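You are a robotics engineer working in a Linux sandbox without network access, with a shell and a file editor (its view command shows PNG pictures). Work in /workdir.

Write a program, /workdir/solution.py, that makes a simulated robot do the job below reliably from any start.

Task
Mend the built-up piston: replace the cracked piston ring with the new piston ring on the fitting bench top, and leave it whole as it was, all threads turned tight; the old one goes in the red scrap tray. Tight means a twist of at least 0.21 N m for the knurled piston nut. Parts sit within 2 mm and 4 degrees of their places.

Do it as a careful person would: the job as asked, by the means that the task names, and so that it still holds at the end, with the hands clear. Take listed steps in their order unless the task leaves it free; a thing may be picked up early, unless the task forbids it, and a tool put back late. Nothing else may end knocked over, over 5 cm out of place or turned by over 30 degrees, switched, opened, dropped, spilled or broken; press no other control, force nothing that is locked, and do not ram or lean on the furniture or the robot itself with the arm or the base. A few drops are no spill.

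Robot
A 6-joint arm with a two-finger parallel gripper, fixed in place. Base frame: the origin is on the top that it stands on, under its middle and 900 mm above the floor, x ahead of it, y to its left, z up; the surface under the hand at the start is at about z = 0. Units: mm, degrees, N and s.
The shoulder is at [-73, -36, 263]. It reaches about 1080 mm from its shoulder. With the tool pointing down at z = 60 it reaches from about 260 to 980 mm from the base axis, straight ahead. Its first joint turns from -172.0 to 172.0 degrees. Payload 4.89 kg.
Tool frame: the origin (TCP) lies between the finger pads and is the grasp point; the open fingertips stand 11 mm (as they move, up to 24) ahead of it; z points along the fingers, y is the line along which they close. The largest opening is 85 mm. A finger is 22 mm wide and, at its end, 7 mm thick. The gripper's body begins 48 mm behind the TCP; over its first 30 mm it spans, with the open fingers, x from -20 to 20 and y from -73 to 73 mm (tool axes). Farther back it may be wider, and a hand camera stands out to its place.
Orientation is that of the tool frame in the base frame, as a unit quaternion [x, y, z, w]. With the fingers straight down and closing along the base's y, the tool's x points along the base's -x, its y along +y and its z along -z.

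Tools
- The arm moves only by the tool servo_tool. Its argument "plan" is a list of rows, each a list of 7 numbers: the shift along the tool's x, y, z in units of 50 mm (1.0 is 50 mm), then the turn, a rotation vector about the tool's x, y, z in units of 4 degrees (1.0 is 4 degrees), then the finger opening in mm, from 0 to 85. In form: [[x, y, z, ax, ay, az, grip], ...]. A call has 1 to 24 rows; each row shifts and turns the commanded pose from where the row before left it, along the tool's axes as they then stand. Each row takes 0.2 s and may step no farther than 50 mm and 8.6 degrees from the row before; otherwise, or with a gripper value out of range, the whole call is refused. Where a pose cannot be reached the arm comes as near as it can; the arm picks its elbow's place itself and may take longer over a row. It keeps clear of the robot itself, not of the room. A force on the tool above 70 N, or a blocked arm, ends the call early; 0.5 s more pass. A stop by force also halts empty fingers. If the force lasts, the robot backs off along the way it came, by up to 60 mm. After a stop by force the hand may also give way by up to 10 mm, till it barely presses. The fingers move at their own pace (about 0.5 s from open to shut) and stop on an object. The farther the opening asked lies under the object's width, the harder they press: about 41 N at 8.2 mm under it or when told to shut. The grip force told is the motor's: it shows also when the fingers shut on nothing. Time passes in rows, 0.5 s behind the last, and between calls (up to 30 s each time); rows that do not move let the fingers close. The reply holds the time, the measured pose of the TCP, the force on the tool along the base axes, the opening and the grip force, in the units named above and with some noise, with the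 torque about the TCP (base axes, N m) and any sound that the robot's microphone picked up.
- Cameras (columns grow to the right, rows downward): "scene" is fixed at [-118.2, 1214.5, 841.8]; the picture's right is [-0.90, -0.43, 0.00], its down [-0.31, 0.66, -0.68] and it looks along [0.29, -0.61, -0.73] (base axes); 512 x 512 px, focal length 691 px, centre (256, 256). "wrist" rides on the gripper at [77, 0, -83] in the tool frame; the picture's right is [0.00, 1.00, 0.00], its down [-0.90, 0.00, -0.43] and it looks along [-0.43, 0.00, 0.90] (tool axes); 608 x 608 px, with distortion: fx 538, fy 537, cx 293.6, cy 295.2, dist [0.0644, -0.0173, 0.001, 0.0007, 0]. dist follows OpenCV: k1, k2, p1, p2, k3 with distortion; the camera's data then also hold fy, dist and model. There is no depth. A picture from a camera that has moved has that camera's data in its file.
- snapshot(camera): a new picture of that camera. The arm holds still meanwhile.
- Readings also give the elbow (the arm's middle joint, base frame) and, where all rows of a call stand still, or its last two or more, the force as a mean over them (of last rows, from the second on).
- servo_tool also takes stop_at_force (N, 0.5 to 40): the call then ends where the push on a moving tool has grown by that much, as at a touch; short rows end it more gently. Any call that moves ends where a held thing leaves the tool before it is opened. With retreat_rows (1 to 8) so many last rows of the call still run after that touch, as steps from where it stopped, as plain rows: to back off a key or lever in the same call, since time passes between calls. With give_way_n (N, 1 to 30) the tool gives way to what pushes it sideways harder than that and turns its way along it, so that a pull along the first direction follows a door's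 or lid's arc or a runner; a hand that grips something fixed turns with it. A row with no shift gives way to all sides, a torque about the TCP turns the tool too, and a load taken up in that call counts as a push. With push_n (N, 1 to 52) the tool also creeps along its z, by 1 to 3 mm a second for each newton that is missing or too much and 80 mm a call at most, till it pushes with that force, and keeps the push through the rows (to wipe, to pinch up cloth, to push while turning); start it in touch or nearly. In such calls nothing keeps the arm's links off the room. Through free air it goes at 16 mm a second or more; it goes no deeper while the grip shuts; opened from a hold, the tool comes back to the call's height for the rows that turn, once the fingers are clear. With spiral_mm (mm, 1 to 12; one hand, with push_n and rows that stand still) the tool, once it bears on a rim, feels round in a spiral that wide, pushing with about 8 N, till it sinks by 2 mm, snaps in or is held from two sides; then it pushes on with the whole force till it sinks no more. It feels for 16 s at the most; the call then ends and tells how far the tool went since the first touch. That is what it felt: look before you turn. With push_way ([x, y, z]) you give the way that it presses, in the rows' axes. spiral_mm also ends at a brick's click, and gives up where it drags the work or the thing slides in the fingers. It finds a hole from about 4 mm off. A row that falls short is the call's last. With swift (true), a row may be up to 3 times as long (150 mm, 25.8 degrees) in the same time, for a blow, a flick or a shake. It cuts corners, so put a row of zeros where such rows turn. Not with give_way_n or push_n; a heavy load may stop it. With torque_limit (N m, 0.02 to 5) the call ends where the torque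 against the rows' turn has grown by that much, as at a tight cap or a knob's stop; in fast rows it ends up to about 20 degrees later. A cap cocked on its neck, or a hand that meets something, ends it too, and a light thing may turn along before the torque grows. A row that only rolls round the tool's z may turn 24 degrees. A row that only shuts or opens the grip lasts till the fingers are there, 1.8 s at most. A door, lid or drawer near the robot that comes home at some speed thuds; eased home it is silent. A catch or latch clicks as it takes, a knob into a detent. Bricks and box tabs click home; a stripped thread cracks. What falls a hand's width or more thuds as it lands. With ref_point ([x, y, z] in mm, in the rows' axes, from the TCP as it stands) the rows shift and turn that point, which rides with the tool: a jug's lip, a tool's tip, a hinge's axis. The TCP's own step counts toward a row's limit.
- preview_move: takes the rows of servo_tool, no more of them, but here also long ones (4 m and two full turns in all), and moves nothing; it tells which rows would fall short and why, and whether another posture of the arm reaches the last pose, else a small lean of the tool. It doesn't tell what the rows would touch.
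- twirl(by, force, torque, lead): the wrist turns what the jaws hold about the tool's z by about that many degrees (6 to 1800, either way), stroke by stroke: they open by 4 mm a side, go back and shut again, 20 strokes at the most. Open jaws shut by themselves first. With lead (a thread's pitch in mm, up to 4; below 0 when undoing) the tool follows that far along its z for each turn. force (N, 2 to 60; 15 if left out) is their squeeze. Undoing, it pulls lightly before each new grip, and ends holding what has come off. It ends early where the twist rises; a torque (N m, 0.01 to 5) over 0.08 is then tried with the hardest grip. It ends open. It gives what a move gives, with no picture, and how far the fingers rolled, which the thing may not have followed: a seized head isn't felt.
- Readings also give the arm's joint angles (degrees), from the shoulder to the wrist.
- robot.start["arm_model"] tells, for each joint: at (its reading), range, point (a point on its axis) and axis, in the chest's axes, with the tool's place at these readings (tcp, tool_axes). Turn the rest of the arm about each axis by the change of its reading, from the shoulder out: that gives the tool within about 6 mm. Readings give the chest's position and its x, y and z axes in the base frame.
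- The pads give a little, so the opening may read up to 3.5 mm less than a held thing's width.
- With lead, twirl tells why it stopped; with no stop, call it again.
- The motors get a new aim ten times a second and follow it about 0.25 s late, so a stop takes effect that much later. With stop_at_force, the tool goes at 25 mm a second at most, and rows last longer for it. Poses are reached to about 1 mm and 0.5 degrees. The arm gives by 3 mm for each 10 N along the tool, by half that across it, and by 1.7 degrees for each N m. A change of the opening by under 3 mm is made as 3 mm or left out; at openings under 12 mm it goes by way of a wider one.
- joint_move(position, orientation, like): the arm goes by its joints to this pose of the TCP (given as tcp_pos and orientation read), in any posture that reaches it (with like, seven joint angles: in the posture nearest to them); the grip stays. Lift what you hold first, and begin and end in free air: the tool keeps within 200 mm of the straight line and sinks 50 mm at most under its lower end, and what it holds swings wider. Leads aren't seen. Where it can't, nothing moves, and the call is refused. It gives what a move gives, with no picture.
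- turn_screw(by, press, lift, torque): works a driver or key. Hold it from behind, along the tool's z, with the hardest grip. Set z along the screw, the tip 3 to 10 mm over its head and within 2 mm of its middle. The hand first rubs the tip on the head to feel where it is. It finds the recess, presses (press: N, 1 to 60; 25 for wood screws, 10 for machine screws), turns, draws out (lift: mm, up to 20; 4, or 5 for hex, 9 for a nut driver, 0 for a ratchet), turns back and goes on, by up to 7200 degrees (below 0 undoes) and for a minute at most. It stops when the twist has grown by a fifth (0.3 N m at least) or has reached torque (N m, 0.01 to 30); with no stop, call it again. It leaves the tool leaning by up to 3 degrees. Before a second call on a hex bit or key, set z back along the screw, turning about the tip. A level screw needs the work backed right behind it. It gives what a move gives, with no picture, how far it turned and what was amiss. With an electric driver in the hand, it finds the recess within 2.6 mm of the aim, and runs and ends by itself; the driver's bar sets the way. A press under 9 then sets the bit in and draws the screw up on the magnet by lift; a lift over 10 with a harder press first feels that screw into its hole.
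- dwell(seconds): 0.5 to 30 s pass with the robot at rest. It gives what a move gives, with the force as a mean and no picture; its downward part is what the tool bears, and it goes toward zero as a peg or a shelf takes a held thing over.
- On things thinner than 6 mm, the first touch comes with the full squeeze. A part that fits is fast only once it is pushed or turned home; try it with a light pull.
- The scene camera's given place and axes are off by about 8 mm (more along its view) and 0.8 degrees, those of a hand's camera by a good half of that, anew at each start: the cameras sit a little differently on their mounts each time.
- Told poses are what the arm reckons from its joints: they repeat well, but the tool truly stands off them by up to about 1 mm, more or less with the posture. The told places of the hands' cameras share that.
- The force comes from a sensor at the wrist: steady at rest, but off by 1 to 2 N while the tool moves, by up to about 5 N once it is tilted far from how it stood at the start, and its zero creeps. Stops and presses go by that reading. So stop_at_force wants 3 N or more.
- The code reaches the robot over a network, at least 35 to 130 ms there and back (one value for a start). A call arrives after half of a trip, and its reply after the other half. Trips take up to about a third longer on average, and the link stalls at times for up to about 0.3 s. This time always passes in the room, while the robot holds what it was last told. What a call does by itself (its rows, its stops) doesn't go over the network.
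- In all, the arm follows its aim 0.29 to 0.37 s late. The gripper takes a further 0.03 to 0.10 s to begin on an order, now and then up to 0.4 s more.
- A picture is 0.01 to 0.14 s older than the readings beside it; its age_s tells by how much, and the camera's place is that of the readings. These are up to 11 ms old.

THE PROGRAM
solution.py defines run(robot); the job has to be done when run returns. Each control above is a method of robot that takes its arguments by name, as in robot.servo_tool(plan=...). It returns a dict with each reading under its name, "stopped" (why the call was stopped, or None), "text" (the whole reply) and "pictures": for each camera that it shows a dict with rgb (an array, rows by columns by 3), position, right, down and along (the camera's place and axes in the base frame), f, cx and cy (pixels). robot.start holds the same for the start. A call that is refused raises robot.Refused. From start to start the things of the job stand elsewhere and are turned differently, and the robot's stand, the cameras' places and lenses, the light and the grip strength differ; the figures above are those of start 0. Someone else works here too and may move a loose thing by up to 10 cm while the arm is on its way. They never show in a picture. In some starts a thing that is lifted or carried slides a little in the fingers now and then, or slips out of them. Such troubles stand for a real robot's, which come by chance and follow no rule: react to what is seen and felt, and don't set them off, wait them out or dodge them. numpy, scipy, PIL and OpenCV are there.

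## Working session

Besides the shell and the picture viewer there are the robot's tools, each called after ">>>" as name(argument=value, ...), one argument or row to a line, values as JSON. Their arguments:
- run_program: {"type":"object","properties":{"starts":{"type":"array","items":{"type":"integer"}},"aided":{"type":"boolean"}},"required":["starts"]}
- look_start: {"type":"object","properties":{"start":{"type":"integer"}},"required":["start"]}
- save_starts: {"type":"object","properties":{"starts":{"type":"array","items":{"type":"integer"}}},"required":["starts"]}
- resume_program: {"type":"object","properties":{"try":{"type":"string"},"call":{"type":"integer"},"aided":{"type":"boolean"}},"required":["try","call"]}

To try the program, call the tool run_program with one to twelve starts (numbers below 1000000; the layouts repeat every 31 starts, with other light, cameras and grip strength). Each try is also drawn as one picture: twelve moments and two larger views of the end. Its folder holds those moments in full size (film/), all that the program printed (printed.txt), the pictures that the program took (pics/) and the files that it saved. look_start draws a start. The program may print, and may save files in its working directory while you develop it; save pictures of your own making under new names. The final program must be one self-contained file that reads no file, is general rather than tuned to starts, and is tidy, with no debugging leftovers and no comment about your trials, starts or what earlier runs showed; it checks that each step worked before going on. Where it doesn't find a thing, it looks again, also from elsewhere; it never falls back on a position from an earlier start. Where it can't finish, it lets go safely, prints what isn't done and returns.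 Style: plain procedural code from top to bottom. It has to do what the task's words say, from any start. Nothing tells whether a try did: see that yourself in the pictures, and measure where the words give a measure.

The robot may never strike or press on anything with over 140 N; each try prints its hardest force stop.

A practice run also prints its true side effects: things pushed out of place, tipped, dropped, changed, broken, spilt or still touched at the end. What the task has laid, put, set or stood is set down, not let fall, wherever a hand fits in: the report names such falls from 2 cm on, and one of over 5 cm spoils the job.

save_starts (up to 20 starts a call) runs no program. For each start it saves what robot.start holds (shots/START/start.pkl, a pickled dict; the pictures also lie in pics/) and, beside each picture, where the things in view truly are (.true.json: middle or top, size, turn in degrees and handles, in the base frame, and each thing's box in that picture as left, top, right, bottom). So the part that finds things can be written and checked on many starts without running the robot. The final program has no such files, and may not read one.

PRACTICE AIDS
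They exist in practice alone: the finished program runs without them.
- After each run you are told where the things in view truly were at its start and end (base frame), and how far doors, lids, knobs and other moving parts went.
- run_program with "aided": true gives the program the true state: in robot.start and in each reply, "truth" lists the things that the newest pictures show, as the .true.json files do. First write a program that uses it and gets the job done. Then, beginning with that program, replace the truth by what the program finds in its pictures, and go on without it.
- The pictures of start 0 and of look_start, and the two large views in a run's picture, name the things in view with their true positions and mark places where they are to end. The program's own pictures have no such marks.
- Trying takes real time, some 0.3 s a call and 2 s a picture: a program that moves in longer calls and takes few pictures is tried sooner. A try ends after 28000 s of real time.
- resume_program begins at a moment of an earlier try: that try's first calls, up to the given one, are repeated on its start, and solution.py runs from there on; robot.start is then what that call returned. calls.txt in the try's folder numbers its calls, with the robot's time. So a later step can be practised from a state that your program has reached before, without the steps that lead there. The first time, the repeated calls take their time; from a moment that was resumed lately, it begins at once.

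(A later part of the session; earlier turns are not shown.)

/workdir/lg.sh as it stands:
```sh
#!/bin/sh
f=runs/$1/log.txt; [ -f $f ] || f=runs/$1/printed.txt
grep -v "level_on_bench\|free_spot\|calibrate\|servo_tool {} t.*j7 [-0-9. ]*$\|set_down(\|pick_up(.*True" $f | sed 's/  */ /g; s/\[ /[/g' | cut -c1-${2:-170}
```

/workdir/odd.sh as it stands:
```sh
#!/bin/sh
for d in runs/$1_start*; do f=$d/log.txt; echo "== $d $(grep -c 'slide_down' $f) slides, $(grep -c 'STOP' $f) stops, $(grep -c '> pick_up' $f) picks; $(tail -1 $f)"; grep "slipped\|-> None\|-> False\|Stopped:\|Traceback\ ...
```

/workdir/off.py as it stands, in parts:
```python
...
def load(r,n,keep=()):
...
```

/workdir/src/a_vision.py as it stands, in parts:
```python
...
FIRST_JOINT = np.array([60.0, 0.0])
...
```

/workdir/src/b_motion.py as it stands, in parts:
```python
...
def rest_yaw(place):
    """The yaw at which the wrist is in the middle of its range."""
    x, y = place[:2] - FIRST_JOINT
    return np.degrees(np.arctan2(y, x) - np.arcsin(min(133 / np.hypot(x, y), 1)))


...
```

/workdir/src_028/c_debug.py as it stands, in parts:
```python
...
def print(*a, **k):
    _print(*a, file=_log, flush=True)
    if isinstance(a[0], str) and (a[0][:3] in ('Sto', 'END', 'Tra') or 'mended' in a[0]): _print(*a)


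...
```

>>> run_program(
  starts=[2275,3105,3055,3110,3084,3031,3004,3085,3071,3035],
)

```text
start 2275: the program ran to its end; ended at 819 s after 282 calls; force stops 0; side effects: none; picture: runs/035_start2275/film.png
truly, at the start (base frame, mm): piston ring middle [6.0, 714.0, 4.0], turned 148.0 degrees; bronze spacer ring middle [94.0, 670.0, 82.0], turned 90.0 degrees; piston ring middle [94.0, 670.0, 90.0], turned 90.0 degrees; piston follower middle [94.0, 670.0, 99.0], turned 90.0 degrees; knurled piston nut middle [94.0, 670.0, 110.0], turned 90.0 degrees; cracked piston ring middle [94.0, 670.0, 74.0], turned 90.0 degrees; scrap tray top [148.0, 858.0, 4.0], turned 96.0 degrees; job card middle [-186.0, 470.0, 0.0], turned 96.0 degrees; ink pad middle [-186.0, 640.0, 8.0], turned 90.0 degrees
truly, at the end (base frame, mm): piston ring middle [94.0, 670.0, 73.0], turned -117.0 degrees; bronze spacer ring middle [94.0, 671.0, 82.0], turned 87.0 degrees; piston ring middle [94.0, 670.0, 90.0], turned 85.0 degrees; piston follower middle [94.0, 670.0, 99.0], turned 85.0 degrees; knurled piston nut middle [94.0, 670.0, 110.0], turned 64.0 degrees; cracked piston ring middle [147.0, 858.0, 8.0], turned 49.0 degrees; scrap tray top [148.0, 858.0, 4.0], turned 96.0 degrees; red scrap tray middle [148.0, 858.0, 13.0], turned 96.0 degrees; ink pad middle [-186.0, 640.0, 8.0], turned 90.0 degrees; rubber stamp middle [-186.0, 770.0, 39.0], turned 90.0 degrees; second fitting bench drawer middle [82.0, 773.0, -122.0], slid to 0.0 (shut 0.0, open 445.0); job card middle [-186.0, 470.0, 0.0], turned 96.0 degrees
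truly, parts that move: second fitting bench drawer slides from 0 (shut) to 445 (open) mm: 0 at the start, 0 to 0 on the way, 0 at the end
The piston is mended; its nut bore a twist of 0.34 N m.
END t 819.4 calls 282 pics 53 cpu 152.139440422

start 3105: the program ran to its end; ended at 828 s after 281 calls; force stops 0; side effects: none; picture: runs/035_start3105/film.png
truly, at the start (base frame, mm): piston ring middle [193.0, 460.0, 4.0], turned 55.0 degrees; bronze spacer ring middle [94.0, 570.0, 82.0], turned 90.0 degrees; piston ring middle [94.0, 570.0, 90.0], turned 90.0 degrees; piston follower middle [94.0, 570.0, 99.0], turned 90.0 degrees; knurled piston nut middle [94.0, 570.0, 110.0], turned 90.0 degrees; cracked piston ring middle [94.0, 570.0, 74.0], turned 90.0 degrees
truly, at the end (base frame, mm): piston ring middle [94.0, 571.0, 73.0], turned 68.0 degrees; bronze spacer ring middle [94.0, 570.0, 82.0], turned 87.0 degrees; piston ring middle [94.0, 570.0, 90.0], turned 85.0 degrees; piston follower middle [94.0, 570.0, 99.0], turned 85.0 degrees; knurled piston nut middle [94.0, 570.0, 110.0], turned 68.0 degrees; cracked piston ring middle [16.0, 734.0, 8.0], turned 139.0 degrees; scrap tray top [16.0, 733.0, 4.0], turned 69.0 degrees; red scrap tray middle [16.0, 733.0, 13.0], turned 69.0 degrees; ink pad middle [-186.0, 540.0, 8.0], turned 90.0 degrees; rubber stamp middle [-186.0, 670.0, 39.0], turned 90.0 degrees; second fitting bench drawer middle [82.0, 673.0, -122.0], slid to 0.0 (shut 0.0, open 445.0); job card middle [-186.0, 370.0, 0.0], turned 96.0 degrees
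truly, parts that move: second fitting bench drawer slides from 0 (shut) to 445 (open) mm: 0 at the start, 0 to 0 on the way, 0 at the end
The piston is mended; its nut bore a twist of 0.33 N m.
END t 827.8 calls 281 pics 53 cpu 147.891544289

start 3055: the program ran to its end; ended at 622 s after 126 calls; force stops 0; side effects: none; picture: runs/035_start3055/film.png
truly, at the start (base frame, mm): piston ring middle [490.0, 411.0, 4.0], turned -111.0 degrees; bronze spacer ring middle [646.0, 372.0, 82.0], turned 45.0 degrees; piston ring middle [646.0, 372.0, 91.0], turned 45.0 degrees; piston follower middle [646.0, 372.0, 99.0], turned 45.0 degrees; knurled piston nut middle [646.0, 372.0, 110.0], turned 45.0 degrees; cracked piston ring middle [646.0, 372.0, 74.0], turned 45.0 degrees; scrap tray top [801.0, 569.0, 4.0], turned 24.0 degrees
truly, at the end (base frame, mm): piston ring middle [490.0, 411.0, 4.0], turned -111.0 degrees; bronze spacer ring middle [646.0, 372.0, 82.0], turned 45.0 degrees; piston ring middle [646.0, 372.0, 91.0], turned 45.0 degrees; piston follower middle [646.0, 372.0, 99.0], turned 45.0 degrees; knurled piston nut middle [606.0, 431.0, 7.0], turned 91.0 degrees; cracked piston ring middle [646.0, 372.0, 74.0], turned 45.0 degrees; scrap tray top [801.0, 569.0, 4.0], turned 24.0 degrees; ink pad middle [427.0, 548.0, 8.0], turned 45.0 degrees; rubber stamp middle [519.0, 641.0, 39.0], turned 45.0 degrees; red scrap tray middle [801.0, 569.0, 13.0], turned 24.0 degrees; second fitting bench drawer middle [711.0, 453.0, -122.0], slid to 0.0 (shut 0.0, open 445.0); job card middle [307.0, 428.0, 0.0], turned 51.0 degrees; pipe wrench middle [401.0, 759.0, 341.0], turned -26.0 degrees; ear defenders middle [208.0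, 556.0, 418.0], turned -135.0 degrees
truly, parts that move: second fitting bench drawer slides from 0 (shut) to 445 (open) mm: 0 at the start, 0 to 0 on the way, 0 at the end
Stopped: there is no room on the bench for the nut. Not done: take off the nut; take off the follower; take off the sound ring; take off the spacer; scrap the cracked ring; fit the new ring; fit the spacer; fit the sound ring; fit the follower; fit and tighten the nut.
END t 622.2 calls 126 pics 39 cpu 134.92427745

start 3110: the program ran to its end; ended at 911 s after 316 calls; force stops 0; side effects: none; picture: runs/035_start3110/film.png
truly, at the start (base frame, mm): piston ring middle [196.0, 676.0, 4.0], turned 1.0 degrees; bronze spacer ring middle [94.0, 720.0, 82.0], turned 90.0 degrees; piston ring middle [94.0, 720.0, 90.0], turned 90.0 degrees; piston follower middle [94.0, 720.0, 99.0], turned 90.0 degrees; knurled piston nut middle [94.0, 720.0, 110.0], turned 90.0 degrees; cracked piston ring middle [94.0, 720.0, 74.0], turned 90.0 degrees; scrap tray top [-2.0, 890.0, 4.0], turned 97.0 degrees
truly, at the end (base frame, mm): piston ring middle [94.0, 720.0, 73.0], turned 55.0 degrees; bronze spacer ring middle [94.0, 720.0, 82.0], turned 86.0 degrees; piston ring middle [94.0, 720.0, 90.0], turned 86.0 degrees; piston follower middle [94.0, 720.0, 99.0], turned 85.0 degrees; knurled piston nut middle [94.0, 720.0, 110.0], turned 61.0 degrees; cracked piston ring middle [-2.0, 890.0, 8.0], turned 50.0 degrees; scrap tray top [-2.0, 890.0, 4.0], turned 97.0 degrees; red scrap tray middle [-2.0, 890.0, 13.0], turned 97.0 degrees; ink pad middle [-186.0, 690.0, 8.0], turned 90.0 degrees; rubber stamp middle [-186.0, 820.0, 39.0], turned 90.0 degrees; job card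 middle [-186.0, 520.0, 0.0], turned 96.0 degrees
truly, parts that move: left fitting bench drawer slides from 0 (shut) to 445 (open) mm: 0 at the start, 0 to 0 on the way, 0 at the end
The piston is mended; its nut bore a twist of 0.32 N m.
END t 910.8 calls 316 pics 65 cpu 176.591766542

start 3084: the program ran to its end; ended at 884 s after 304 calls; force stops 0; side effects: none; picture: runs/035_start3084/film.png
truly, at the start (base frame, mm): piston ring middle [371.0, 304.0, 4.0], turned 116.0 degrees; bronze spacer ring middle [539.0, 267.0, 82.0], turned 45.0 degrees; piston ring middle [539.0, 267.0, 91.0], turned 45.0 degrees; piston follower middle [539.0, 267.0, 99.0], turned 45.0 degrees; knurled piston nut middle [539.0, 267.0, 110.0], turned 45.0 degrees; cracked piston ring middle [539.0, 267.0, 74.0], turned 45.0 degrees; scrap tray top [701.0, 305.0, 4.0], turned 66.0 degrees; red scrap tray middle [701.0, 305.0, 13.0], turned 66.0 degrees
truly, at the end (base frame, mm): piston ring middle [538.0, 267.0, 74.0], turned 103.0 degrees; bronze spacer ring middle [539.0, 267.0, 82.0], turned 44.0 degrees; piston ring middle [538.0, 267.0, 90.0], turned 44.0 degrees; piston follower middle [539.0, 267.0, 99.0], turned 44.0 degrees; knurled piston nut middle [539.0, 267.0, 110.0], turned 23.0 degrees; cracked piston ring middle [700.0, 304.0, 8.0], turned 38.0 degrees; scrap tray top [701.0, 305.0, 4.0], turned 66.0 degrees; red scrap tray middle [701.0, 305.0, 13.0], turned 66.0 degrees; ink pad middle [320.0, 444.0, 8.0], turned 45.0 degrees; rubber stamp middle [412.0, 536.0, 39.0], turned 45.0 degrees; job card middle [199.0, 324.0, 0.0], turned 51.0 degrees
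The piston is mended; its nut bore a twist of 0.33 N m.
END t 883.6 calls 304 pics 55 cpu 151.683169731

start 3031: the program ran to its end; ended at 887 s after 300 calls; force stops 0; side effects: none; picture: runs/035_start3031/film.png
truly, at the start (base frame, mm): piston ring middle [540.0, -60.0, 4.0], turned -67.0 degrees; bronze spacer ring middle [620.0, -144.0, 82.0], turned 0.0 degrees; piston ring middle [620.0, -144.0, 90.0], turned 0.0 degrees; piston follower middle [620.0, -144.0, 99.0], turned 0.0 degrees; knurled piston nut middle [620.0, -144.0, 110.0], turned 0.0 degrees; cracked piston ring middle [620.0, -144.0, 74.0], turned 0.0 degrees; scrap tray top [810.0, -48.0, 4.0], turned 0.0 degrees; ear defenders middle [440.0, 296.0, 418.0], turned -180.0 degrees; pipe wrench middle [720.0, 303.0, 341.0], turned -71.0 degrees; flat screwdriver middle [161.0, 308.0, 404.0], turned 52.0 degrees; ink pad middle [590.0, 136.0, 8.0], turned 0.0 degrees; job card middle [420.0, 136.0, 0.0], turned 6.0 degrees; rubber stamp middle [720.0, 136.0, 39.0], turned 0.0 degrees
truly, at the end (base frame, mm): piston ring middle [620.0, -144.0, 73.0], turned -73.0 degrees; bronze spacer ring middle [619.0, -144.0, 82.0], turned -2.0 degrees; piston ring middle [620.0, -145.0, 90.0], turned 1.0 degrees; piston follower middle [620.0, -144.0, 99.0], turned -2.0 degrees; knurled piston nut middle [620.0, -144.0, 110.0], turned -45.0 degrees; cracked piston ring middle [810.0, -49.0, 8.0], turned -26.0 degrees; scrap tray top [810.0, -48.0, 4.0], turned 0.0 degrees; red scrap tray middle [810.0, -48.0, 13.0], turned 0.0 degrees; ink pad middle [590.0, 136.0, 8.0], turned 0.0 degrees; rubber stamp middle [720.0, 136.0, 39.0], turned 0.0 degrees; job card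 middle [420.0, 136.0, 0.0], turned 6.0 degrees
The piston is mended; its nut bore a twist of 0.33 N m.
END t 886.6 calls 300 pics 57 cpu 170.171819477

start 3004: the program ran to its end; ended at 828 s after 285 calls; force stops 0; side effects: none; picture: runs/035_start3004/film.png
truly, at the start (base frame, mm): piston ring middle [229.0, -416.0, 4.0], turned 110.0 degrees; bronze spacer ring middle [337.0, -469.0, 82.0], turned -45.0 degrees; piston ring middle [337.0, -469.0, 90.0], turned -45.0 degrees; piston follower middle [337.0, -469.0, 99.0], turned -45.0 degrees; knurled piston nut middle [337.0, -469.0, 110.0], turned -45.0 degrees; cracked piston ring middle [337.0, -469.0, 74.0], turned -45.0 degrees; scrap tray top [492.0, -454.0, 4.0], turned -52.0 degrees; ear defenders middle [521.0, -31.0, 418.0], turned 135.0 degrees; flat screwdriver middle [332.0, 175.0, 404.0], turned 7.0 degrees; steel parts dish middle [301.0, 19.0, 21.0], turned -45.0 degrees; job card middle [393.0, -130.0, 0.0], turned -39.0 degrees; pipe wrench middle [724.0, -224.0, 341.0], turned -116.0 degrees; ink pad middle [513.0, -250.0, 8.0], turned -45.0 degrees
truly, at the end (base frame, mm): piston ring middle [337.0, -468.0, 73.0], turned 89.0 degrees; bronze spacer ring middle [336.0, -469.0, 82.0], turned -46.0 degrees; piston ring middle [337.0, -469.0, 90.0], turned -47.0 degrees; piston follower middle [337.0, -469.0, 99.0], turned -47.0 degrees; knurled piston nut middle [337.0, -469.0, 110.0], turned -62.0 degrees; cracked piston ring middle [492.0, -453.0, 8.0], turned -77.0 degrees; scrap tray top [492.0, -454.0, 4.0], turned -52.0 degrees; red scrap tray middle [492.0, -454.0, 13.0], turned -52.0 degrees; ink pad middle [513.0, -250.0, 8.0], turned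 -45.0 degrees; rubber stamp middle [605.0, -342.0, 39.0], turned -45.0 degrees; job card middle [393.0, -130.0, 0.0], turned -39.0 degrees
truly, parts that move: left fitting bench drawer slides from 0 (shut) to 445 (open) mm: 0 at the start, 0 to 0 on the way, 0 at the end
The piston is mended; its nut bore a twist of 0.32 N m.
END t 828.3 calls 285 pics 53 cpu 149.133249802

start 3085: the program ran to its end; ended at 879 s after 311 calls; force stops 0; side effects: none; picture: runs/035_start3085/film.png
truly, at the start (base frame, mm): piston ring middle [426.0, 343.0, 4.0], turned -78.0 degrees; bronze spacer ring middle [646.0, 372.0, 82.0], turned 45.0 degrees; piston ring middle [646.0, 372.0, 91.0], turned 45.0 degrees; piston follower middle [646.0, 372.0, 99.0], turned 45.0 degrees; knurled piston nut middle [646.0, 372.0, 110.0], turned 45.0 degrees; cracked piston ring middle [646.0, 372.0, 74.0], turned 45.0 degrees; scrap tray top [753.0, 548.0, 4.0], turned 47.0 degrees; ear defenders middle [208.0, 556.0, 418.0], turned -135.0 degrees; steel parts dish middle [158.0, 336.0, 21.0], turned 45.0 degrees; job card middle [307.0, 428.0, 0.0], turned 51.0 degrees; ink pad middle [427.0, 548.0, 8.0], turned 45.0 degrees
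truly, at the end (base frame, mm): piston ring middle [646.0, 372.0, 74.0], turned -99.0 degrees; bronze spacer ring middle [646.0, 371.0, 82.0], turned 43.0 degrees; piston ring middle [646.0, 372.0, 90.0], turned 42.0 degrees; piston follower middle [646.0, 372.0, 99.0], turned 41.0 degrees; knurled piston nut middle [646.0, 372.0, 110.0], turned 32.0 degrees; cracked piston ring middle [753.0, 548.0, 8.0], turned 14.0 degrees; scrap tray top [753.0, 548.0, 4.0], turned 47.0 degrees; red scrap tray middle [753.0, 548.0, 13.0], turned 47.0 degrees; ink pad middle [427.0, 548.0, 8.0], turned 45.0 degrees; rubber stamp middle [519.0, 640.0, 39.0], turned 45.0 degrees; job card middle [307.0, 428.0, 0.0], turned 51.0 degrees
The piston is mended; its nut bore a twist of 0.32 N m.
END t 878.9 calls 311 pics 60 cpu 167.67466809

start 3071: the program ran to its end; ended at 818 s after 289 calls; force stops 0; side effects: none; picture: runs/035_start3071/film.png
truly, at the start (base frame, mm): piston ring middle [572.0, -45.0, 4.0], turned -114.0 degrees; bronze spacer ring middle [670.0, -144.0, 82.0], turned 0.0 degrees; piston ring middle [670.0, -144.0, 90.0], turned 0.0 degrees; piston follower middle [670.0, -144.0, 99.0], turned 0.0 degrees; knurled piston nut middle [670.0, -144.0, 110.0], turned 0.0 degrees; cracked piston ring middle [670.0, -144.0, 74.0], turned 0.0 degrees; scrap tray top [865.0, -214.0, 4.0], turned -37.0 degrees; ear defenders middle [490.0, 296.0, 418.0], turned -180.0 degrees; ear defenders middle [490.0, 296.0, 645.0], turned 180.0 degrees; job card middle [470.0, 136.0, 0.0], turned 6.0 degrees
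truly, at the end (base frame, mm): piston ring middle [670.0, -143.0, 73.0], turned -121.0 degrees; bronze spacer ring middle [670.0, -145.0, 82.0], turned -2.0 degrees; piston ring middle [670.0, -143.0, 90.0], turned -3.0 degrees; piston follower middle [670.0, -144.0, 99.0], turned -3.0 degrees; knurled piston nut middle [670.0, -144.0, 110.0], turned -15.0 degrees; cracked piston ring middle [865.0, -214.0, 8.0], turned 42.0 degrees; red scrap tray middle [865.0, -214.0, 13.0], turned -37.0 degrees; ink pad middle [640.0, 136.0, 8.0], turned 0.0 degrees; rubber stamp middle [770.0, 136.0, 39.0], turned 0.0 degrees; second fitting bench drawer middle [773.0, -132.0, -122.0], slid to 0.0 (shut 0.0, open 445.0); job card middle [470.0, 136.0, 0.0], turned 6.0 degrees
truly, parts that move: second fitting bench drawer slides from 0 (shut) to 445 (open) mm: 0 at the start, 0 to 0 on the way, 0 at the end
The piston is mended; its nut bore a twist of 0.33 N m.
END t 818.0 calls 289 pics 53 cpu 143.140474572

start 3035: the program ran to its end; ended at 991 s after 339 calls; force stops 0; side effects: none; picture: runs/035_start3035/film.png
truly, at the start (base frame, mm): piston ring middle [229.0, -416.0, 4.0], turned 110.0 degrees; bronze spacer ring middle [337.0, -469.0, 82.0], turned -45.0 degrees; piston ring middle [337.0, -469.0, 90.0], turned -45.0 degrees; piston follower middle [337.0, -469.0, 99.0], turned -45.0 degrees; knurled piston nut middle [337.0, -469.0, 110.0], turned -45.0 degrees; cracked piston ring middle [337.0, -469.0, 74.0], turned -45.0 degrees; scrap tray top [492.0, -454.0, 4.0], turned -52.0 degrees
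truly, at the end (base frame, mm): piston ring middle [337.0, -470.0, 73.0], turned 88.0 degrees; bronze spacer ring middle [336.0, -469.0, 82.0], turned -47.0 degrees; piston ring middle [337.0, -469.0, 90.0], turned -47.0 degrees; piston follower middle [336.0, -469.0, 99.0], turned -47.0 degrees; knurled piston nut middle [337.0, -469.0, 110.0], turned -65.0 degrees; cracked piston ring middle [491.0, -456.0, 8.0], turned -77.0 degrees; scrap tray top [492.0, -454.0, 4.0], turned -52.0 degrees; red scrap tray middle [492.0, -454.0, 13.0], turned -52.0 degrees; ink pad middle [513.0, -250.0, 8.0], turned -45.0 degrees; rubber stamp middle [605.0, -342.0, 39.0], turned -45.0 degrees; job card middle [393.0, -130.0, 0.0], turned -39.0 degrees
The piston is mended; its nut bore a twist of 0.33 N m.
END t 990.8 calls 339 pics 64 cpu 206.148678977
```

```bash
cd /workdir && ./lg.sh 035_start3055 150 | grep -v "search_pose" | head -90; grep free_spot runs/035_start3055/log.txt | cut -c1-100; ./odd.sh 035 6
```

```text
> survey() t=0 call=0
 find_piston() -> [642.52 375.87] #0
 find_tray([645.09 373.2 ] 340) -> (0.57, [791.09 567.2 ], 24.00) #9
 find_tray([645.09 373.2 ] 340) -> (0.29, [971.09 87.2 ], 45.00) #9
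 find_tray([645.09 373.2 ] 340) -> (0.76, [787.09 565.2 ], 27.00) #9
 examine(new ring [695.26 404.93 -0. ] False) -> None #10
 examine(new ring [645.09 373.2 94. ] True) -> None #14
 examine(new ring [488.54 412.45 -0. ] True) -> ([488.61 412.41 -0. ], [0. 0. 1.]) #22
 find_tray([787.09 565.2 ] 130) -> (0.81, [807.09 575.2 ], 24.00) #23
> bring(nut) t=136 call=51
 examine(nut [645.09 373.2 104. ] False) -> ([645.12 373.58 103.8 ], [0. -0. 1.]) #24
 > pick_up(nut [645.12 373.58 103.8 ] [0. -0. 1.]) t=137 call=53
 best_approach() -> (21.51, 0) #24
 meet_nut() -> 104.73 #25
 . twirl {'by': -900.0, 'force': 25, 'lead': -1.5, 'torque': 1.0} t 194.5 [646.2, 373.1, 136.3] part None F [-0.1, -0.2, 0.0] Tz 0.02 w 26.6 35.3 j7 -
 meet_nut() -> 103.94 #26
 . twirl {'by': -900.0, 'force': 25, 'lead': -1.5, 'torque': 1.0} t 272.4 [646.6, 373.0, 139.0] part None F [-0.2, 0.3, -0.1] Tz 0.0 w 40.7 0.2 j7 -16
 meet_nut() -> 106.30 #27
 . twirl {'by': -900.0, 'force': 25, 'lead': -1.5, 'torque': 1.0} t 277.5 [645.6, 372.6, 135.2] part None F [1.0, -2.2, 0.4] Tz -0.01 w 28.1 34.0 j7 -
 meet_nut() -> 106.23 #28
 . twirl {'by': -900.0, 'force': 25, 'lead': -1.5, 'torque': 1.0} t 344.1 [646.9, 370.4, 136.8] part None F [0.0, 0.1, 0.3] Tz -0.01 w 42.5 0.1 j7 -81
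 meet_nut() -> 107.86 #29
 . twirl {'by': -900.0, 'force': 25, 'lead': -1.5, 'torque': 1.0} t 413.7 [646.4, 372.8, 141.0] part None F [0.0, 0.1, 0.3] Tz -0.02 w 40.7 0.0 j7 -13
 meet_nut() -> 109.80 #30
 . twirl {'by': -900.0, 'force': 25, 'lead': -1.5, 'torque': 1.0} t 483.5 [646.8, 372.8, 143.4] part None F [0.2, -0.6, 0.0] Tz -0.02 w 41.4 0.0 j7 -1
 meet_nut() -> 111.45 #31
 . twirl {'by': -658.9450062259743, 'force': 25, 'lead': -1.5, 'torque': 1.0} t 556.6 [646.0, 372.6, 142.8] part None F [-0.3, -0.2, 0.1] Tz 0.01 w 41
 meet_nut() -> 112.39 #32
 nut_lifts(10) -> True #32
 > put_on_bench() t=566 call=90
 measure_hold() -> ({}, True) hold ([1.42 1.16 26.61], 0.00) #33
 best_approach() -> (9.80, 0.00) #33
 measure_hold() -> ({}, True) hold ([1.16 1.05 26.61], 0.00) #34
 best_approach() -> (30.38, 0.00) #34
 measure_hold() -> ({}, True) hold ([1.32 1.02 26.61], 0.00) #35
 best_approach() -> (59.62, 0.00) #35
 measure_hold() -> ({}, True) hold ([1.68 1.13 26.61], 0.00) #36
 best_approach() -> (21.58, 0.00) #36
 measure_hold() -> ({}, True) hold ([1.11 1.22 26.61], 0.00) #37
 best_approach() -> (12.69, 0.00) #37
 measure_hold() -> ({}, True) hold ([1.86 1.14 26.61], 0.00) #38
 best_approach() -> (32.83, 0.00) #38
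Stopped: there is no room on the bench for the nut. Not done: take off the nut; take off the follower; take off the sound ring; take off the spacer; s
> withdraw() t=618 call=123
 > put_on_bench() t=618 call=123
END t 622.2 calls 126 pics 39 cpu 134.92427745
      free_spot(nut) -> [675.09 241.2    0.  ]  #32
      free_spot(nut) -> [669.09 511.2    0.  ]  #33
      free_spot(nut) -> [795.09 403.2    0.  ]  #34
      free_spot(nut) -> [765.09 307.2    0.  ]  #35
      free_spot(nut) -> [579.09 253.2    0.  ]  #36
      free_spot(nut) -> [579.09 493.2    0.  ]  #37
== runs/035_start2275 5 slides, 11 stops, 10 picks; END t 819.4 calls 282 pics 53 cpu 152.139440422
== runs/035_start3004 5 slides, 11 stops, 10 picks; END t 828.3 calls 285 pics 53 cpu 149.133249802
== runs/035_start3031 5 slides, 13 stops, 11 picks; END t 886.6 calls 300 pics 57 cpu 170.171819477
The nut slipped out of the fingers; looking for it.
== runs/035_start3035 5 slides, 18 stops, 13 picks; END t 990.8 calls 339 pics 64 cpu 206.148678977
The follower slipped out of the fingers; looking for it.
The nut slipped out of the fingers; looking for it.
The nut slipped out of the fingers; looking for it.
== runs/035_start3055 0 slides, 0 stops, 1 picks; END t 622.2 calls 126 pics 39 cpu 134.92427745
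 examine(new ring [695.26 404.93 -0. ] False) -> None #10
 examine(new ring [645.09 373.2 94. ] True) -> None #14
 set_down([675.09 241.2 0. ]) -> None #33
 set_down([669.09 511.2 0. ]) -> None #34
 set_down([795.09 403.2 0. ]) -> None #35
 set_down([765.09 307.2 0. ]) -> None #36
== runs/035_start3071 5 slides, 13 stops, 10 picks; END t 818.0 calls 289 pics 53 cpu 143.140474572
== runs/035_start3084 6 slides, 14 stops, 11 picks; END t 883.6 calls 304 pics 55 cpu 151.683169731
== runs/035_start3085 5 slides, 13 stops, 11 picks; END t 878.9 calls 311 pics 60 cpu 167.67466809
 pick_up(new ring [426.11 342.52 -0. ] [0. 0. 1.]) -> False w 75.3 f 0 #32
 examine(new ring [426.11 342.52 -0. ] True) -> None #35
== runs/035_start3105 5 slides, 11 stops, 10 picks; END t 827.8 calls 281 pics 53 cpu 147.891544289
== runs/035_start3110 5 slides, 11 stops, 11 picks; END t 910.8 calls 316 pics 65 cpu 176.591766542
 pick_up(new ring [196.01 674.89 -0. ] [0. 0. 1.]) -> False w 76.0 f 0 #33
 examine(new ring [196.01 674.89 -0. ] True) -> None #36
 examine(spacer [159.38 563.35 -0. ] False) -> None #43
```

```bash
cd /workdir && cat > sheet.py <<'EOF'
import cv2,glob,numpy as np,sys
fs=sorted(glob.glob(f'runs/{sys.argv[1]}/pics/*.png'))
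fs=[f for f in fs if '/000_' not in f]
idx=[int(a) for a in sys.argv[2:]]
ims=[cv2.resize(cv2.imread(fs[i]),(400,400),interpolation=cv2.INTER_AREA) for i in idx]
for im,i in zip(ims,idx): cv2.putText(im,'#%d'%i,(3,16),0,.6,(255,0,0),2)
while len(ims)%4: ims.append(ims[0]*0)
cv2.imwrite('v/a.png',np.vstack([np.hstack(ims[i:i+4]) for i in range(0,len(ims),4)]))
EOF
python3 sheet.py 035_start3055 0 1 2 5 12 15 16 17 18 19 20 21
```

```text
(no output)
```

View /workdir/v/a.png

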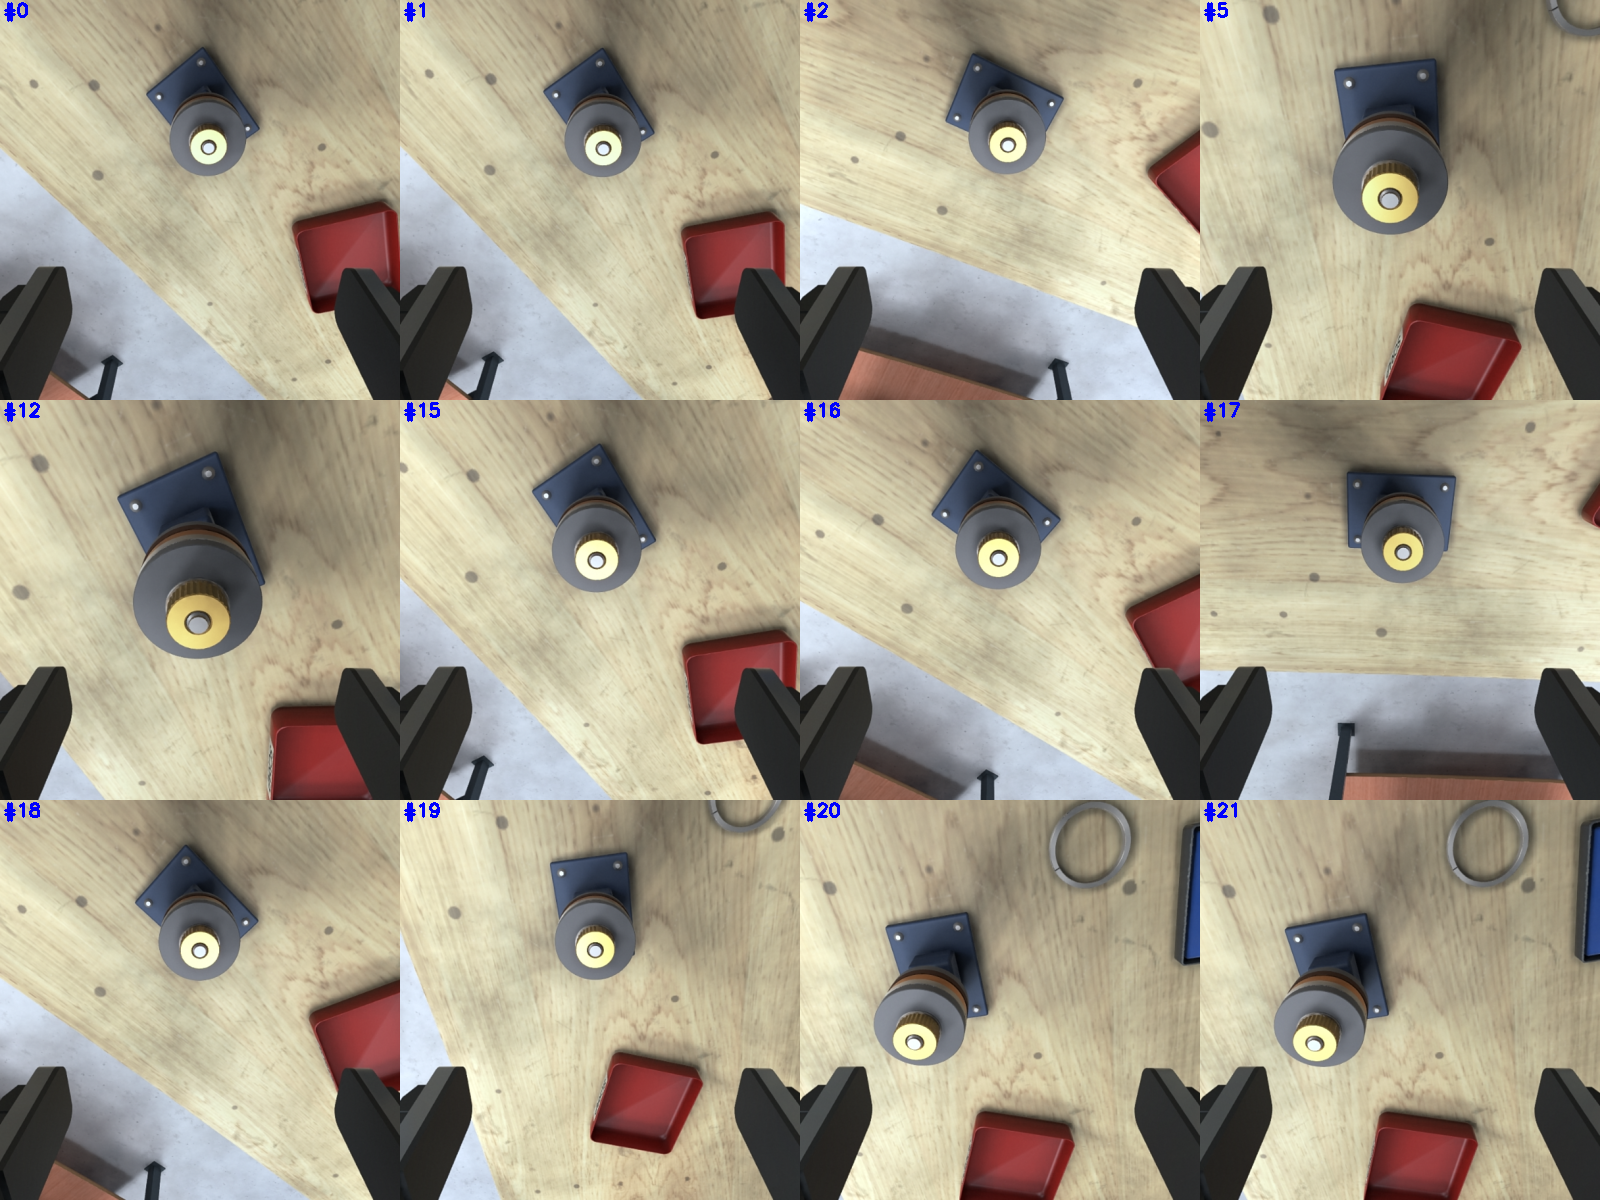

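```bash
cd /workdir && cat > js.py <<'EOF'
import pickle,glob,numpy as np
np.set_printoptions(precision=1,suppress=True,linewidth=200)
for n in range(0,39,2):
    s=pickle.load(open(f'runs/035_start3055/s{n:03d}.pkl','rb'))['state']; r=s['reading']
    print(n,r['t'],r['tcp_pos'],r['joint angles'],s['aim'][:4],r['text'][:0])
print(pickle.load(open(f'runs/035_start3055/s002.pkl','rb'))['state']['reading']['text'])
rows=[]
for d in glob.glob('shots/*'):
    r=pickle.load(open(d+'/start.pkl','rb')); rows.append((int(d.split('/')[1]),r['tcp_pos'],r['joint angles'],r['orientation']))
J=np.array([r[2] for r in rows]); print('min',J.min(0),'max',J.max(0))
for r in sorted(rows):
    if r[0] in (3027,3055,3111,0,3024,3086): print(r)
r=pickle.load(open('shots/3055/start.pkl','rb')); print(r['arm_model'])
EOF
python3 js.py
```

```text
0 4.5 [638.8, 362.7, 291.7] [-136.6, -75.0, 0.0, 9.2, -66.2, 89.9, -143.9] [638.8 362.7 291.7   7.5] 
2 14.0 [637.6, 366.9, 289.1] [-136.2, -74.6, 0.0, 8.0, -66.9, 89.7, -115.7] [637.6 366.9 289.1 -20.4] 
4 31.3 [643.4, 375.5, 190.4] [-136.0, -89.4, 0.0, 24.2, -65.1, 89.8, -175.2] [643.4 375.5 190.4  39.2] 
6 45.5 [631.1, 401.2, 190.3] [-133.7, -88.5, 0.0, 22.3, -66.5, 89.6, -164.6] [631.1 401.2 190.3  30.9] 
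8 63.5 [645.1, 373.6, 154.3] [-136.3, -93.9, 0.0, 28.4, -65.6, 90.0, -158.1] [645.1 373.3 154.8  21.8] 
10 90.4 [647.7, 375.1, 154.5] [-136.4, -93.1, 0.0, 26.6, -66.6, 90.1, -149.7] [647.7 375.1 154.5  13.3] 
12 94.9 [645.5, 373.3, 169.7] [-136.5, -92.1, 0.0, 26.9, -65.4, 90.3, -158.1] [645.2 373.2 169.9  21.5] 
14 99.8 [644.8, 374.1, 169.6] [-136.2, -92.0, 0.0, 26.7, -65.3, 89.8, -175.5] [645.  373.5 169.9  61.8] 
16 111.5 [640.9, 371.9, 260.4] [-136.2, -79.1, 0.0, 13.1, -66.3, 90.1, -128.8] [640.9 371.9 260.4  -7.5] 
18 118.4 [640.0, 370.5, 274.2] [-136.1, -77.4, 0.0, 11.7, -66.3, 89.6, -135.0] [640.  370.5 274.2  -1.1] 
20 125.3 [575.8, 388.1, 225.5] [-130.9, -95.3, 0.0, 43.8, -51.7, 89.5, -165.9] [575.8 388.1 225.5  35. ] 
22 127.2 [574.3, 390.5, 224.5] [-130.7, -95.1, 0.0, 42.9, -51.9, 89.7, -165.2] [574.3 390.5 224.5  34.6] 
24 137.3 [645.0, 373.2, 170.3] [-136.2, -92.3, 0.0, 27.6, -65.1, 89.7, -157.6] [645.1 373.2 170.1  21.5] 
26 195.7 [646.2, 373.2, 136.2] [-136.3, -94.6, 0.0, 26.7, -66.7, 89.7, -89.6] [646.2 373.1 136.3 -46.7] 
28 278.7 [645.4, 372.8, 135.1] [-136.5, -95.3, 0.0, 28.2, -66.4, 90.4, -164.1] [645.5 372.7 135.2  27.5] 
30 414.7 [646.5, 372.8, 141.0] [-136.1, -95.0, 0.0, 28.5, -66.1, 89.0, -137.5] [646.4 372.8 141.    1.4] 
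32 557.6 [646.0, 372.6, 142.8] [-136.3, -95.2, 0.0, 29.4, -65.9, 89.8, -166.4] [646.  372.6 142.8  30. ] 
34 575.3 [660.5, 351.6, 154.4] [-138.5, -92.8, 0.0, 25.7, -66.4, 89.7, -162.8] [660.5 351.6 154.4  24.4] 
36 592.2 [659.4, 355.8, 155.1] [-138.1, -92.9, 0.0, 26.2, -66.5, 89.7, -163.5] [659.4 355.8 155.1  25.4] 
38 609.6 [618.6, 416.6, 155.9] [-132.3, -92.8, 0.0, 26.1, -66.6, 90.2, -160.4] [618.6 416.6 155.9  28.1] 
t: 14.0
tcp_pos: [637.6, 366.9, 289.1]
orientation: [0.177, 0.984, 0.001, 0.004]
contact_force: [0.2, 0.0, 0.3]
wrist_torque: [0.02, 0.01, -0.01]
gripper_width: 85.1
gripper_force: 0.1
joint angles: [-136.2, -74.6, 0.0, 8.0, -66.9, 89.7, -115.7]
elbow: [360.1, 278.7, 376.2]
out of reach, approached as far as the arm can: row 5 (row 5: joint 4 at its end (1 is at the shoulder); short by 3.0 mm and 8.0 degrees)
joints allow a turn about the tool's z of: [290.0, -60.0]
chest position: [-0.1, -0.2, 263.1]
chest axes: [[1.0, 0.0, 0.0], [0.0, 1.0, 0.0], [0.0, 0.0, 1.0]]
min [-142.5  -90.4    0.    61.1    2.3  -90.1 -175.3] max [111.9  31.    0.  126.5 268.4  90.3 111.9]
(0, [-190.1, 415.6, 325.4], [105.0, -1.0, 0.0, 108.9, 108.1, 90.0, 104.9], [-0.001, 1.0, 0.001, 0.0])
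(3024, [559.6, -32.2, 408.5], [-19.3, -0.8, 0.0, 96.2, 95.4, 90.1, -19.4], [-0.001, 1.0, 0.0, -0.001])
(3027, [345.4, 178.3, 409.8], [-124.6, -90.3, 0.0, 92.9, 2.3, 90.0, -124.7], [-0.002, 1.0, 0.002, 0.001])
(3055, [381.6, 78.1, 409.3], [-142.5, -90.4, 0.0, 93.7, 3.3, 90.0, -142.6], [-0.002, 1.0, 0.0, 0.0])
(3086, [331.1, 338.7, 409.2], [33.3, -10.5, 0.0, 104.9, 94.4, 90.0, 33.2], [-0.001, 1.0, 0.0, 0.0])
(3111, [380.9, 82.0, 409.0], [-141.8, -90.4, 0.0, 93.7, 3.3, 90.0, -141.8], [0.0, 1.0, 0.0, 0.0])
{'at': [-142.46, -90.44, 0.0, 93.69, 3.25, 90.0, -142.65], 'range': [[-170.0, 170.0], [-95.0, 112.0], [0.0, 0.0], [2.0, 164.0], [-66.0, 273.0], [-170.0, 170.0], [-175.0, 175.0]], 'point': [[60.0, 0.0, 0.0], [144.1, -109.4, 0.0], [144.1, -109.4, 0.0], [401.2, 253.4, -3.2], [383.6, 239.8, 388.1], [461.0, 139.1, 388.1], [381.7, 78.2, 288.1]], 'axis': [[0.0, 0.0, 1.0], [0.6093, -0.7929, 0.0], [0.0, 0.0, 0.0], [0.6093, -0.7929, 0.0], [-0.6093, 0.7929, 0.0], [0.7929, 0.6093, 0.0001], [0.0001, 0.0, -1.0]], 'slides': [False, False, False, False, False, False, False], 'tcp': [381.7, 78.2, 146.1], 'tool_axes': [[-1.0, -0.0033, -0.0001], [-0.0033, 1.0, 0.0], [0.0001, 0.0, -1.0]]}
```

View /workdir/runs/035_start3055/film.png

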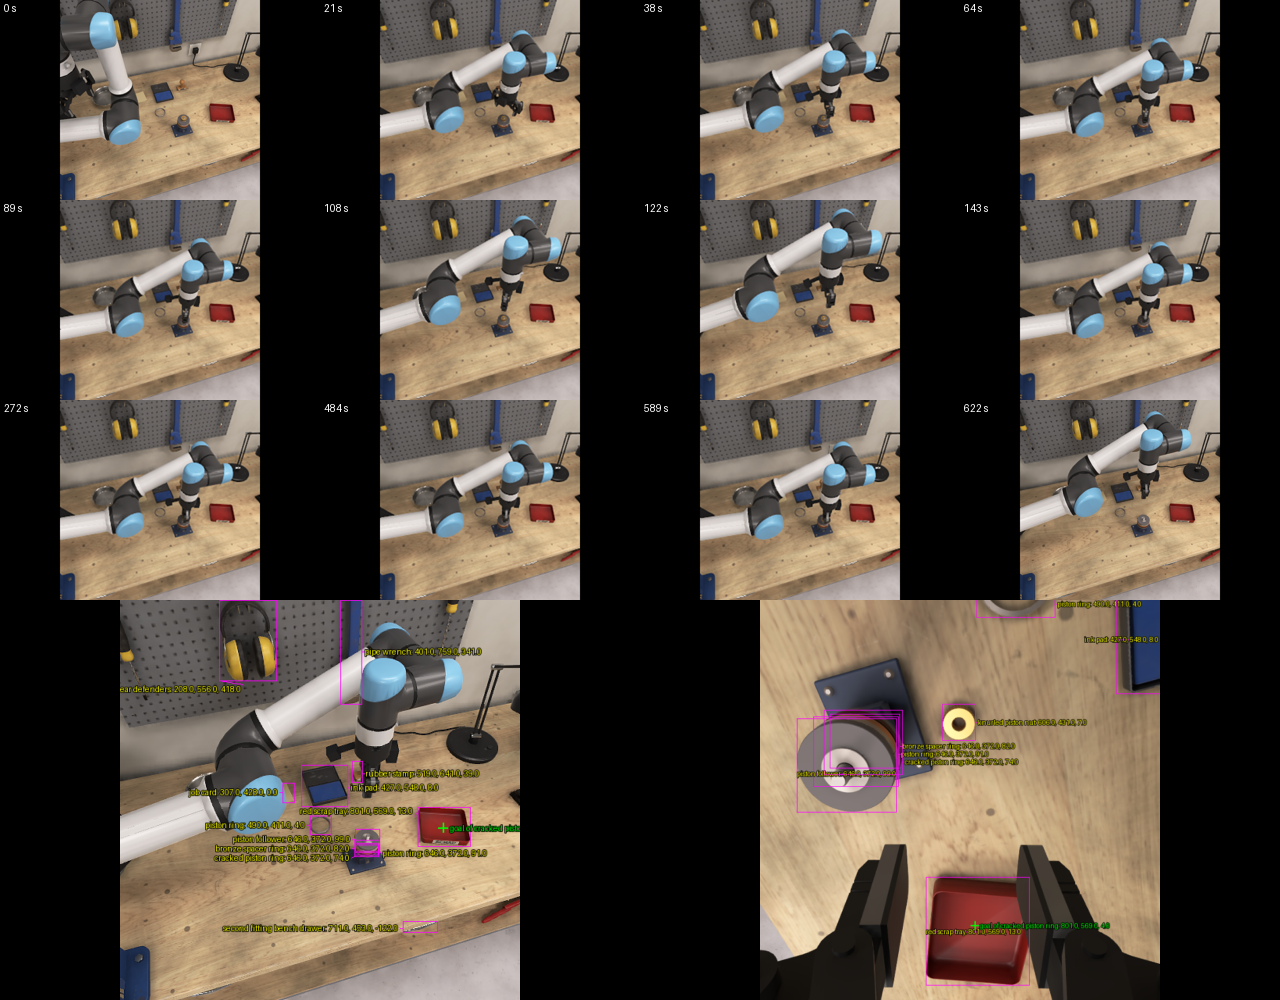

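```bash
cd /workdir && cat > js2.py <<'EOF'
import pickle,glob,numpy as np,json
np.set_printoptions(precision=1,suppress=True,linewidth=200)
exec(open('src/a_vision.py').read()+open('src/b_motion.py').read())
rows=[]
for d in glob.glob('shots/*'):
    r=pickle.load(open(d+'/start.pkl','rb')); rows.append((int(d.split('/')[1]),r))
odd=0; norm=[]
for s,r in sorted(rows,key=lambda x:x[0]):
    j=np.array(r['joint angles']); ry=rest_yaw(np.array(r['tcp_pos']))
    ax=[t['centre'][:2] for c in ('scene','wrist') for t in json.load(open(f'shots/{s}/pics/000_{c}.true.json'))['things'] if t['name']=='piston follower'][0]
    if abs(j[0]-ry)>3 or abs(j[5]-90)>3 or abs(j[0]-j[6])>3:
        odd+=1; print(s,s%31,r['tcp_pos'],j,'rest %.1f'%ry,r['elbow'],'piston',ax)
    else: norm.append([*j,r['tcp_pos'][2],np.hypot(*(np.array(r['tcp_pos'][:2])-FIRST_JOINT)),rest_yaw(np.array(ax))-ry,np.linalg.norm(np.array(ax)-r['tcp_pos'][:2])])
print(odd,len(rows)); norm=np.array(norm); print(norm.min(0),norm.max(0))
print(set(json.dumps(r['arm_model']['range']) for s,r in rows))
EOF
python3 js2.py
```

```text
3027 20 [345.4, 178.3, 409.8] [-124.6  -90.3    0.    92.9    2.3   90.  -124.7] rest 8.7 [307.0, 345.9, 261.2] piston [576.0, 301.0]
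3049 11 [533.4, 172.4, 409.1] [   4.5   27.4    0.    61.1  268.4  -90.1 -175.3] rest 4.7 [252.1, 24.1, 641.1] piston [574.0, 302.0]
3055 17 [381.6, 78.1, 409.3] [-142.5  -90.4    0.    93.7    3.3   90.  -142.6] rest -10.0 [400.9, 253.1, 260.0] piston [646.0, 372.0]
3111 11 [380.9, 82.0, 409.0] [-141.8  -90.4    0.    93.7    3.3   90.  -141.8] rest -9.3 [398.0, 257.9, 260.1] piston [576.0, 301.0]
4 140
[-113.   -27.5    0.    61.6   77.8   89.6 -112.9  278.2  322.8  -41.8   20.4] [111.9  31.    0.  126.5 112.8  90.3 111.9 489.2 722.7  55.  508.8]
{'[[-170.0, 170.0], [-95.0, 112.0], [0.0, 0.0], [2.0, 164.0], [-66.0, 273.0], [-170.0, 170.0], [-175.0, 175.0]]'}
```

>>> save_starts(
  starts=[4000,4001,4002,4003,4004,4005,4006,4007,4008,4009,4010,4011,4012,4013,4014,4015,4016,4017,4018,4019],
)

```text
shots/4000: start.pkl, pics/000_scene.true.json, pics/000_wrist.true.json
shots/4001: start.pkl, pics/000_scene.true.json, pics/000_wrist.true.json
shots/4002: start.pkl, pics/000_scene.true.json, pics/000_wrist.true.json
shots/4003: start.pkl, pics/000_scene.true.json, pics/000_wrist.true.json
shots/4004: start.pkl, pics/000_scene.true.json, pics/000_wrist.true.json
shots/4005: start.pkl, pics/000_scene.true.json, pics/000_wrist.true.json
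shots/4006: start.pkl, pics/000_scene.true.json, pics/000_wrist.true.json
shots/4007: start.pkl, pics/000_scene.true.json, pics/000_wrist.true.json
shots/4008: start.pkl, pics/000_scene.true.json, pics/000_wrist.true.json
shots/4009: start.pkl, pics/000_scene.true.json, pics/000_wrist.true.json
shots/4010: start.pkl, pics/000_scene.true.json, pics/000_wrist.true.json
shots/4011: start.pkl, pics/000_scene.true.json, pics/000_wrist.true.json
shots/4012: start.pkl, pics/000_scene.true.json, pics/000_wrist.true.json
shots/4013: start.pkl, pics/000_scene.true.json, pics/000_wrist.true.json
shots/4014: start.pkl, pics/000_scene.true.json, pics/000_wrist.true.json
shots/4015: start.pkl, pics/000_scene.true.json, pics/000_wrist.true.json
shots/4016: start.pkl, pics/000_scene.true.json, pics/000_wrist.true.json
shots/4017: start.pkl, pics/000_scene.true.json, pics/000_wrist.true.json
shots/4018: start.pkl, pics/000_scene.true.json, pics/000_wrist.true.json
shots/4019: start.pkl, pics/000_scene.true.json, pics/000_wrist.true.json
```

>>> save_starts(
  starts=[4020,4021,4022,4023,4024,4025,4026,4027,4028,4029,4030,4031,4032,4033,4034,4035,4036,4037,4038,4039],
)

```text
shots/4020: start.pkl, pics/000_scene.true.json, pics/000_wrist.true.json
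shots/4021: start.pkl, pics/000_scene.true.json, pics/000_wrist.true.json
shots/4022: start.pkl, pics/000_scene.true.json, pics/000_wrist.true.json
shots/4023: start.pkl, pics/000_scene.true.json, pics/000_wrist.true.json
shots/4024: start.pkl, pics/000_scene.true.json, pics/000_wrist.true.json
shots/4025: start.pkl, pics/000_scene.true.json, pics/000_wrist.true.json
shots/4026: start.pkl, pics/000_scene.true.json, pics/000_wrist.true.json
shots/4027: start.pkl, pics/000_scene.true.json, pics/000_wrist.true.json
shots/4028: start.pkl, pics/000_scene.true.json, pics/000_wrist.true.json
shots/4029: start.pkl, pics/000_scene.true.json, pics/000_wrist.true.json
shots/4030: start.pkl, pics/000_scene.true.json, pics/000_wrist.true.json
shots/4031: start.pkl, pics/000_scene.true.json, pics/000_wrist.true.json
shots/4032: start.pkl, pics/000_scene.true.json, pics/000_wrist.true.json
shots/4033: start.pkl, pics/000_scene.true.json, pics/000_wrist.true.json
shots/4034: start.pkl, pics/000_scene.true.json, pics/000_wrist.true.json
shots/4035: start.pkl, pics/000_scene.true.json, pics/000_wrist.true.json
shots/4036: start.pkl, pics/000_scene.true.json, pics/000_wrist.true.json
shots/4037: start.pkl, pics/000_scene.true.json, pics/000_wrist.true.json
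shots/4038: start.pkl, pics/000_scene.true.json, pics/000_wrist.true.json
shots/4039: start.pkl, pics/000_scene.true.json, pics/000_wrist.true.json
```

>>> save_starts(
  starts=[4040,4041,4042,4043,4044,4045,4046,4047,4048,4049,4050,4051,4052,4053,4054,4055,4056,4057,4058,4059],
)

```text
shots/4040: start.pkl, pics/000_scene.true.json, pics/000_wrist.true.json
shots/4041: start.pkl, pics/000_scene.true.json, pics/000_wrist.true.json
shots/4042: start.pkl, pics/000_scene.true.json, pics/000_wrist.true.json
shots/4043: start.pkl, pics/000_scene.true.json, pics/000_wrist.true.json
shots/4044: start.pkl, pics/000_scene.true.json, pics/000_wrist.true.json
shots/4045: start.pkl, pics/000_scene.true.json, pics/000_wrist.true.json
shots/4046: start.pkl, pics/000_scene.true.json, pics/000_wrist.true.json
shots/4047: start.pkl, pics/000_scene.true.json, pics/000_wrist.true.json
shots/4048: start.pkl, pics/000_scene.true.json, pics/000_wrist.true.json
shots/4049: start.pkl, pics/000_scene.true.json, pics/000_wrist.true.json
shots/4050: start.pkl, pics/000_scene.true.json, pics/000_wrist.true.json
shots/4051: start.pkl, pics/000_scene.true.json, pics/000_wrist.true.json
shots/4052: start.pkl, pics/000_scene.true.json, pics/000_wrist.true.json
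shots/4053: start.pkl, pics/000_scene.true.json, pics/000_wrist.true.json
shots/4054: start.pkl, pics/000_scene.true.json, pics/000_wrist.true.json
shots/4055: start.pkl, pics/000_scene.true.json, pics/000_wrist.true.json
shots/4056: start.pkl, pics/000_scene.true.json, pics/000_wrist.true.json
shots/4057: start.pkl, pics/000_scene.true.json, pics/000_wrist.true.json
shots/4058: start.pkl, pics/000_scene.true.json, pics/000_wrist.true.json
shots/4059: start.pkl, pics/000_scene.true.json, pics/000_wrist.true.json
```

>>> save_starts(
  starts=[4060,4061,4062,4063,4064,4065,4066,4067,4068,4069,4070,4071,4072,4073,4074,4075,4076,4077,4078,4079],
)

```text
shots/4060: start.pkl, pics/000_scene.true.json, pics/000_wrist.true.json
shots/4061: start.pkl, pics/000_scene.true.json, pics/000_wrist.true.json
shots/4062: start.pkl, pics/000_scene.true.json, pics/000_wrist.true.json
shots/4063: start.pkl, pics/000_scene.true.json, pics/000_wrist.true.json
shots/4064: start.pkl, pics/000_scene.true.json, pics/000_wrist.true.json
shots/4065: start.pkl, pics/000_scene.true.json, pics/000_wrist.true.json
shots/4066: start.pkl, pics/000_scene.true.json, pics/000_wrist.true.json
shots/4067: start.pkl, pics/000_scene.true.json, pics/000_wrist.true.json
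shots/4068: start.pkl, pics/000_scene.true.json, pics/000_wrist.true.json
shots/4069: start.pkl, pics/000_scene.true.json, pics/000_wrist.true.json
shots/4070: start.pkl, pics/000_scene.true.json, pics/000_wrist.true.json
shots/4071: start.pkl, pics/000_scene.true.json, pics/000_wrist.true.json
shots/4072: start.pkl, pics/000_scene.true.json, pics/000_wrist.true.json
shots/4073: start.pkl, pics/000_scene.true.json, pics/000_wrist.true.json
shots/4074: start.pkl, pics/000_scene.true.json, pics/000_wrist.true.json
shots/4075: start.pkl, pics/000_scene.true.json, pics/000_wrist.true.json
shots/4076: start.pkl, pics/000_scene.true.json, pics/000_wrist.true.json
shots/4077: start.pkl, pics/000_scene.true.json, pics/000_wrist.true.json
shots/4078: start.pkl, pics/000_scene.true.json, pics/000_wrist.true.json
shots/4079: start.pkl, pics/000_scene.true.json, pics/000_wrist.true.json
```

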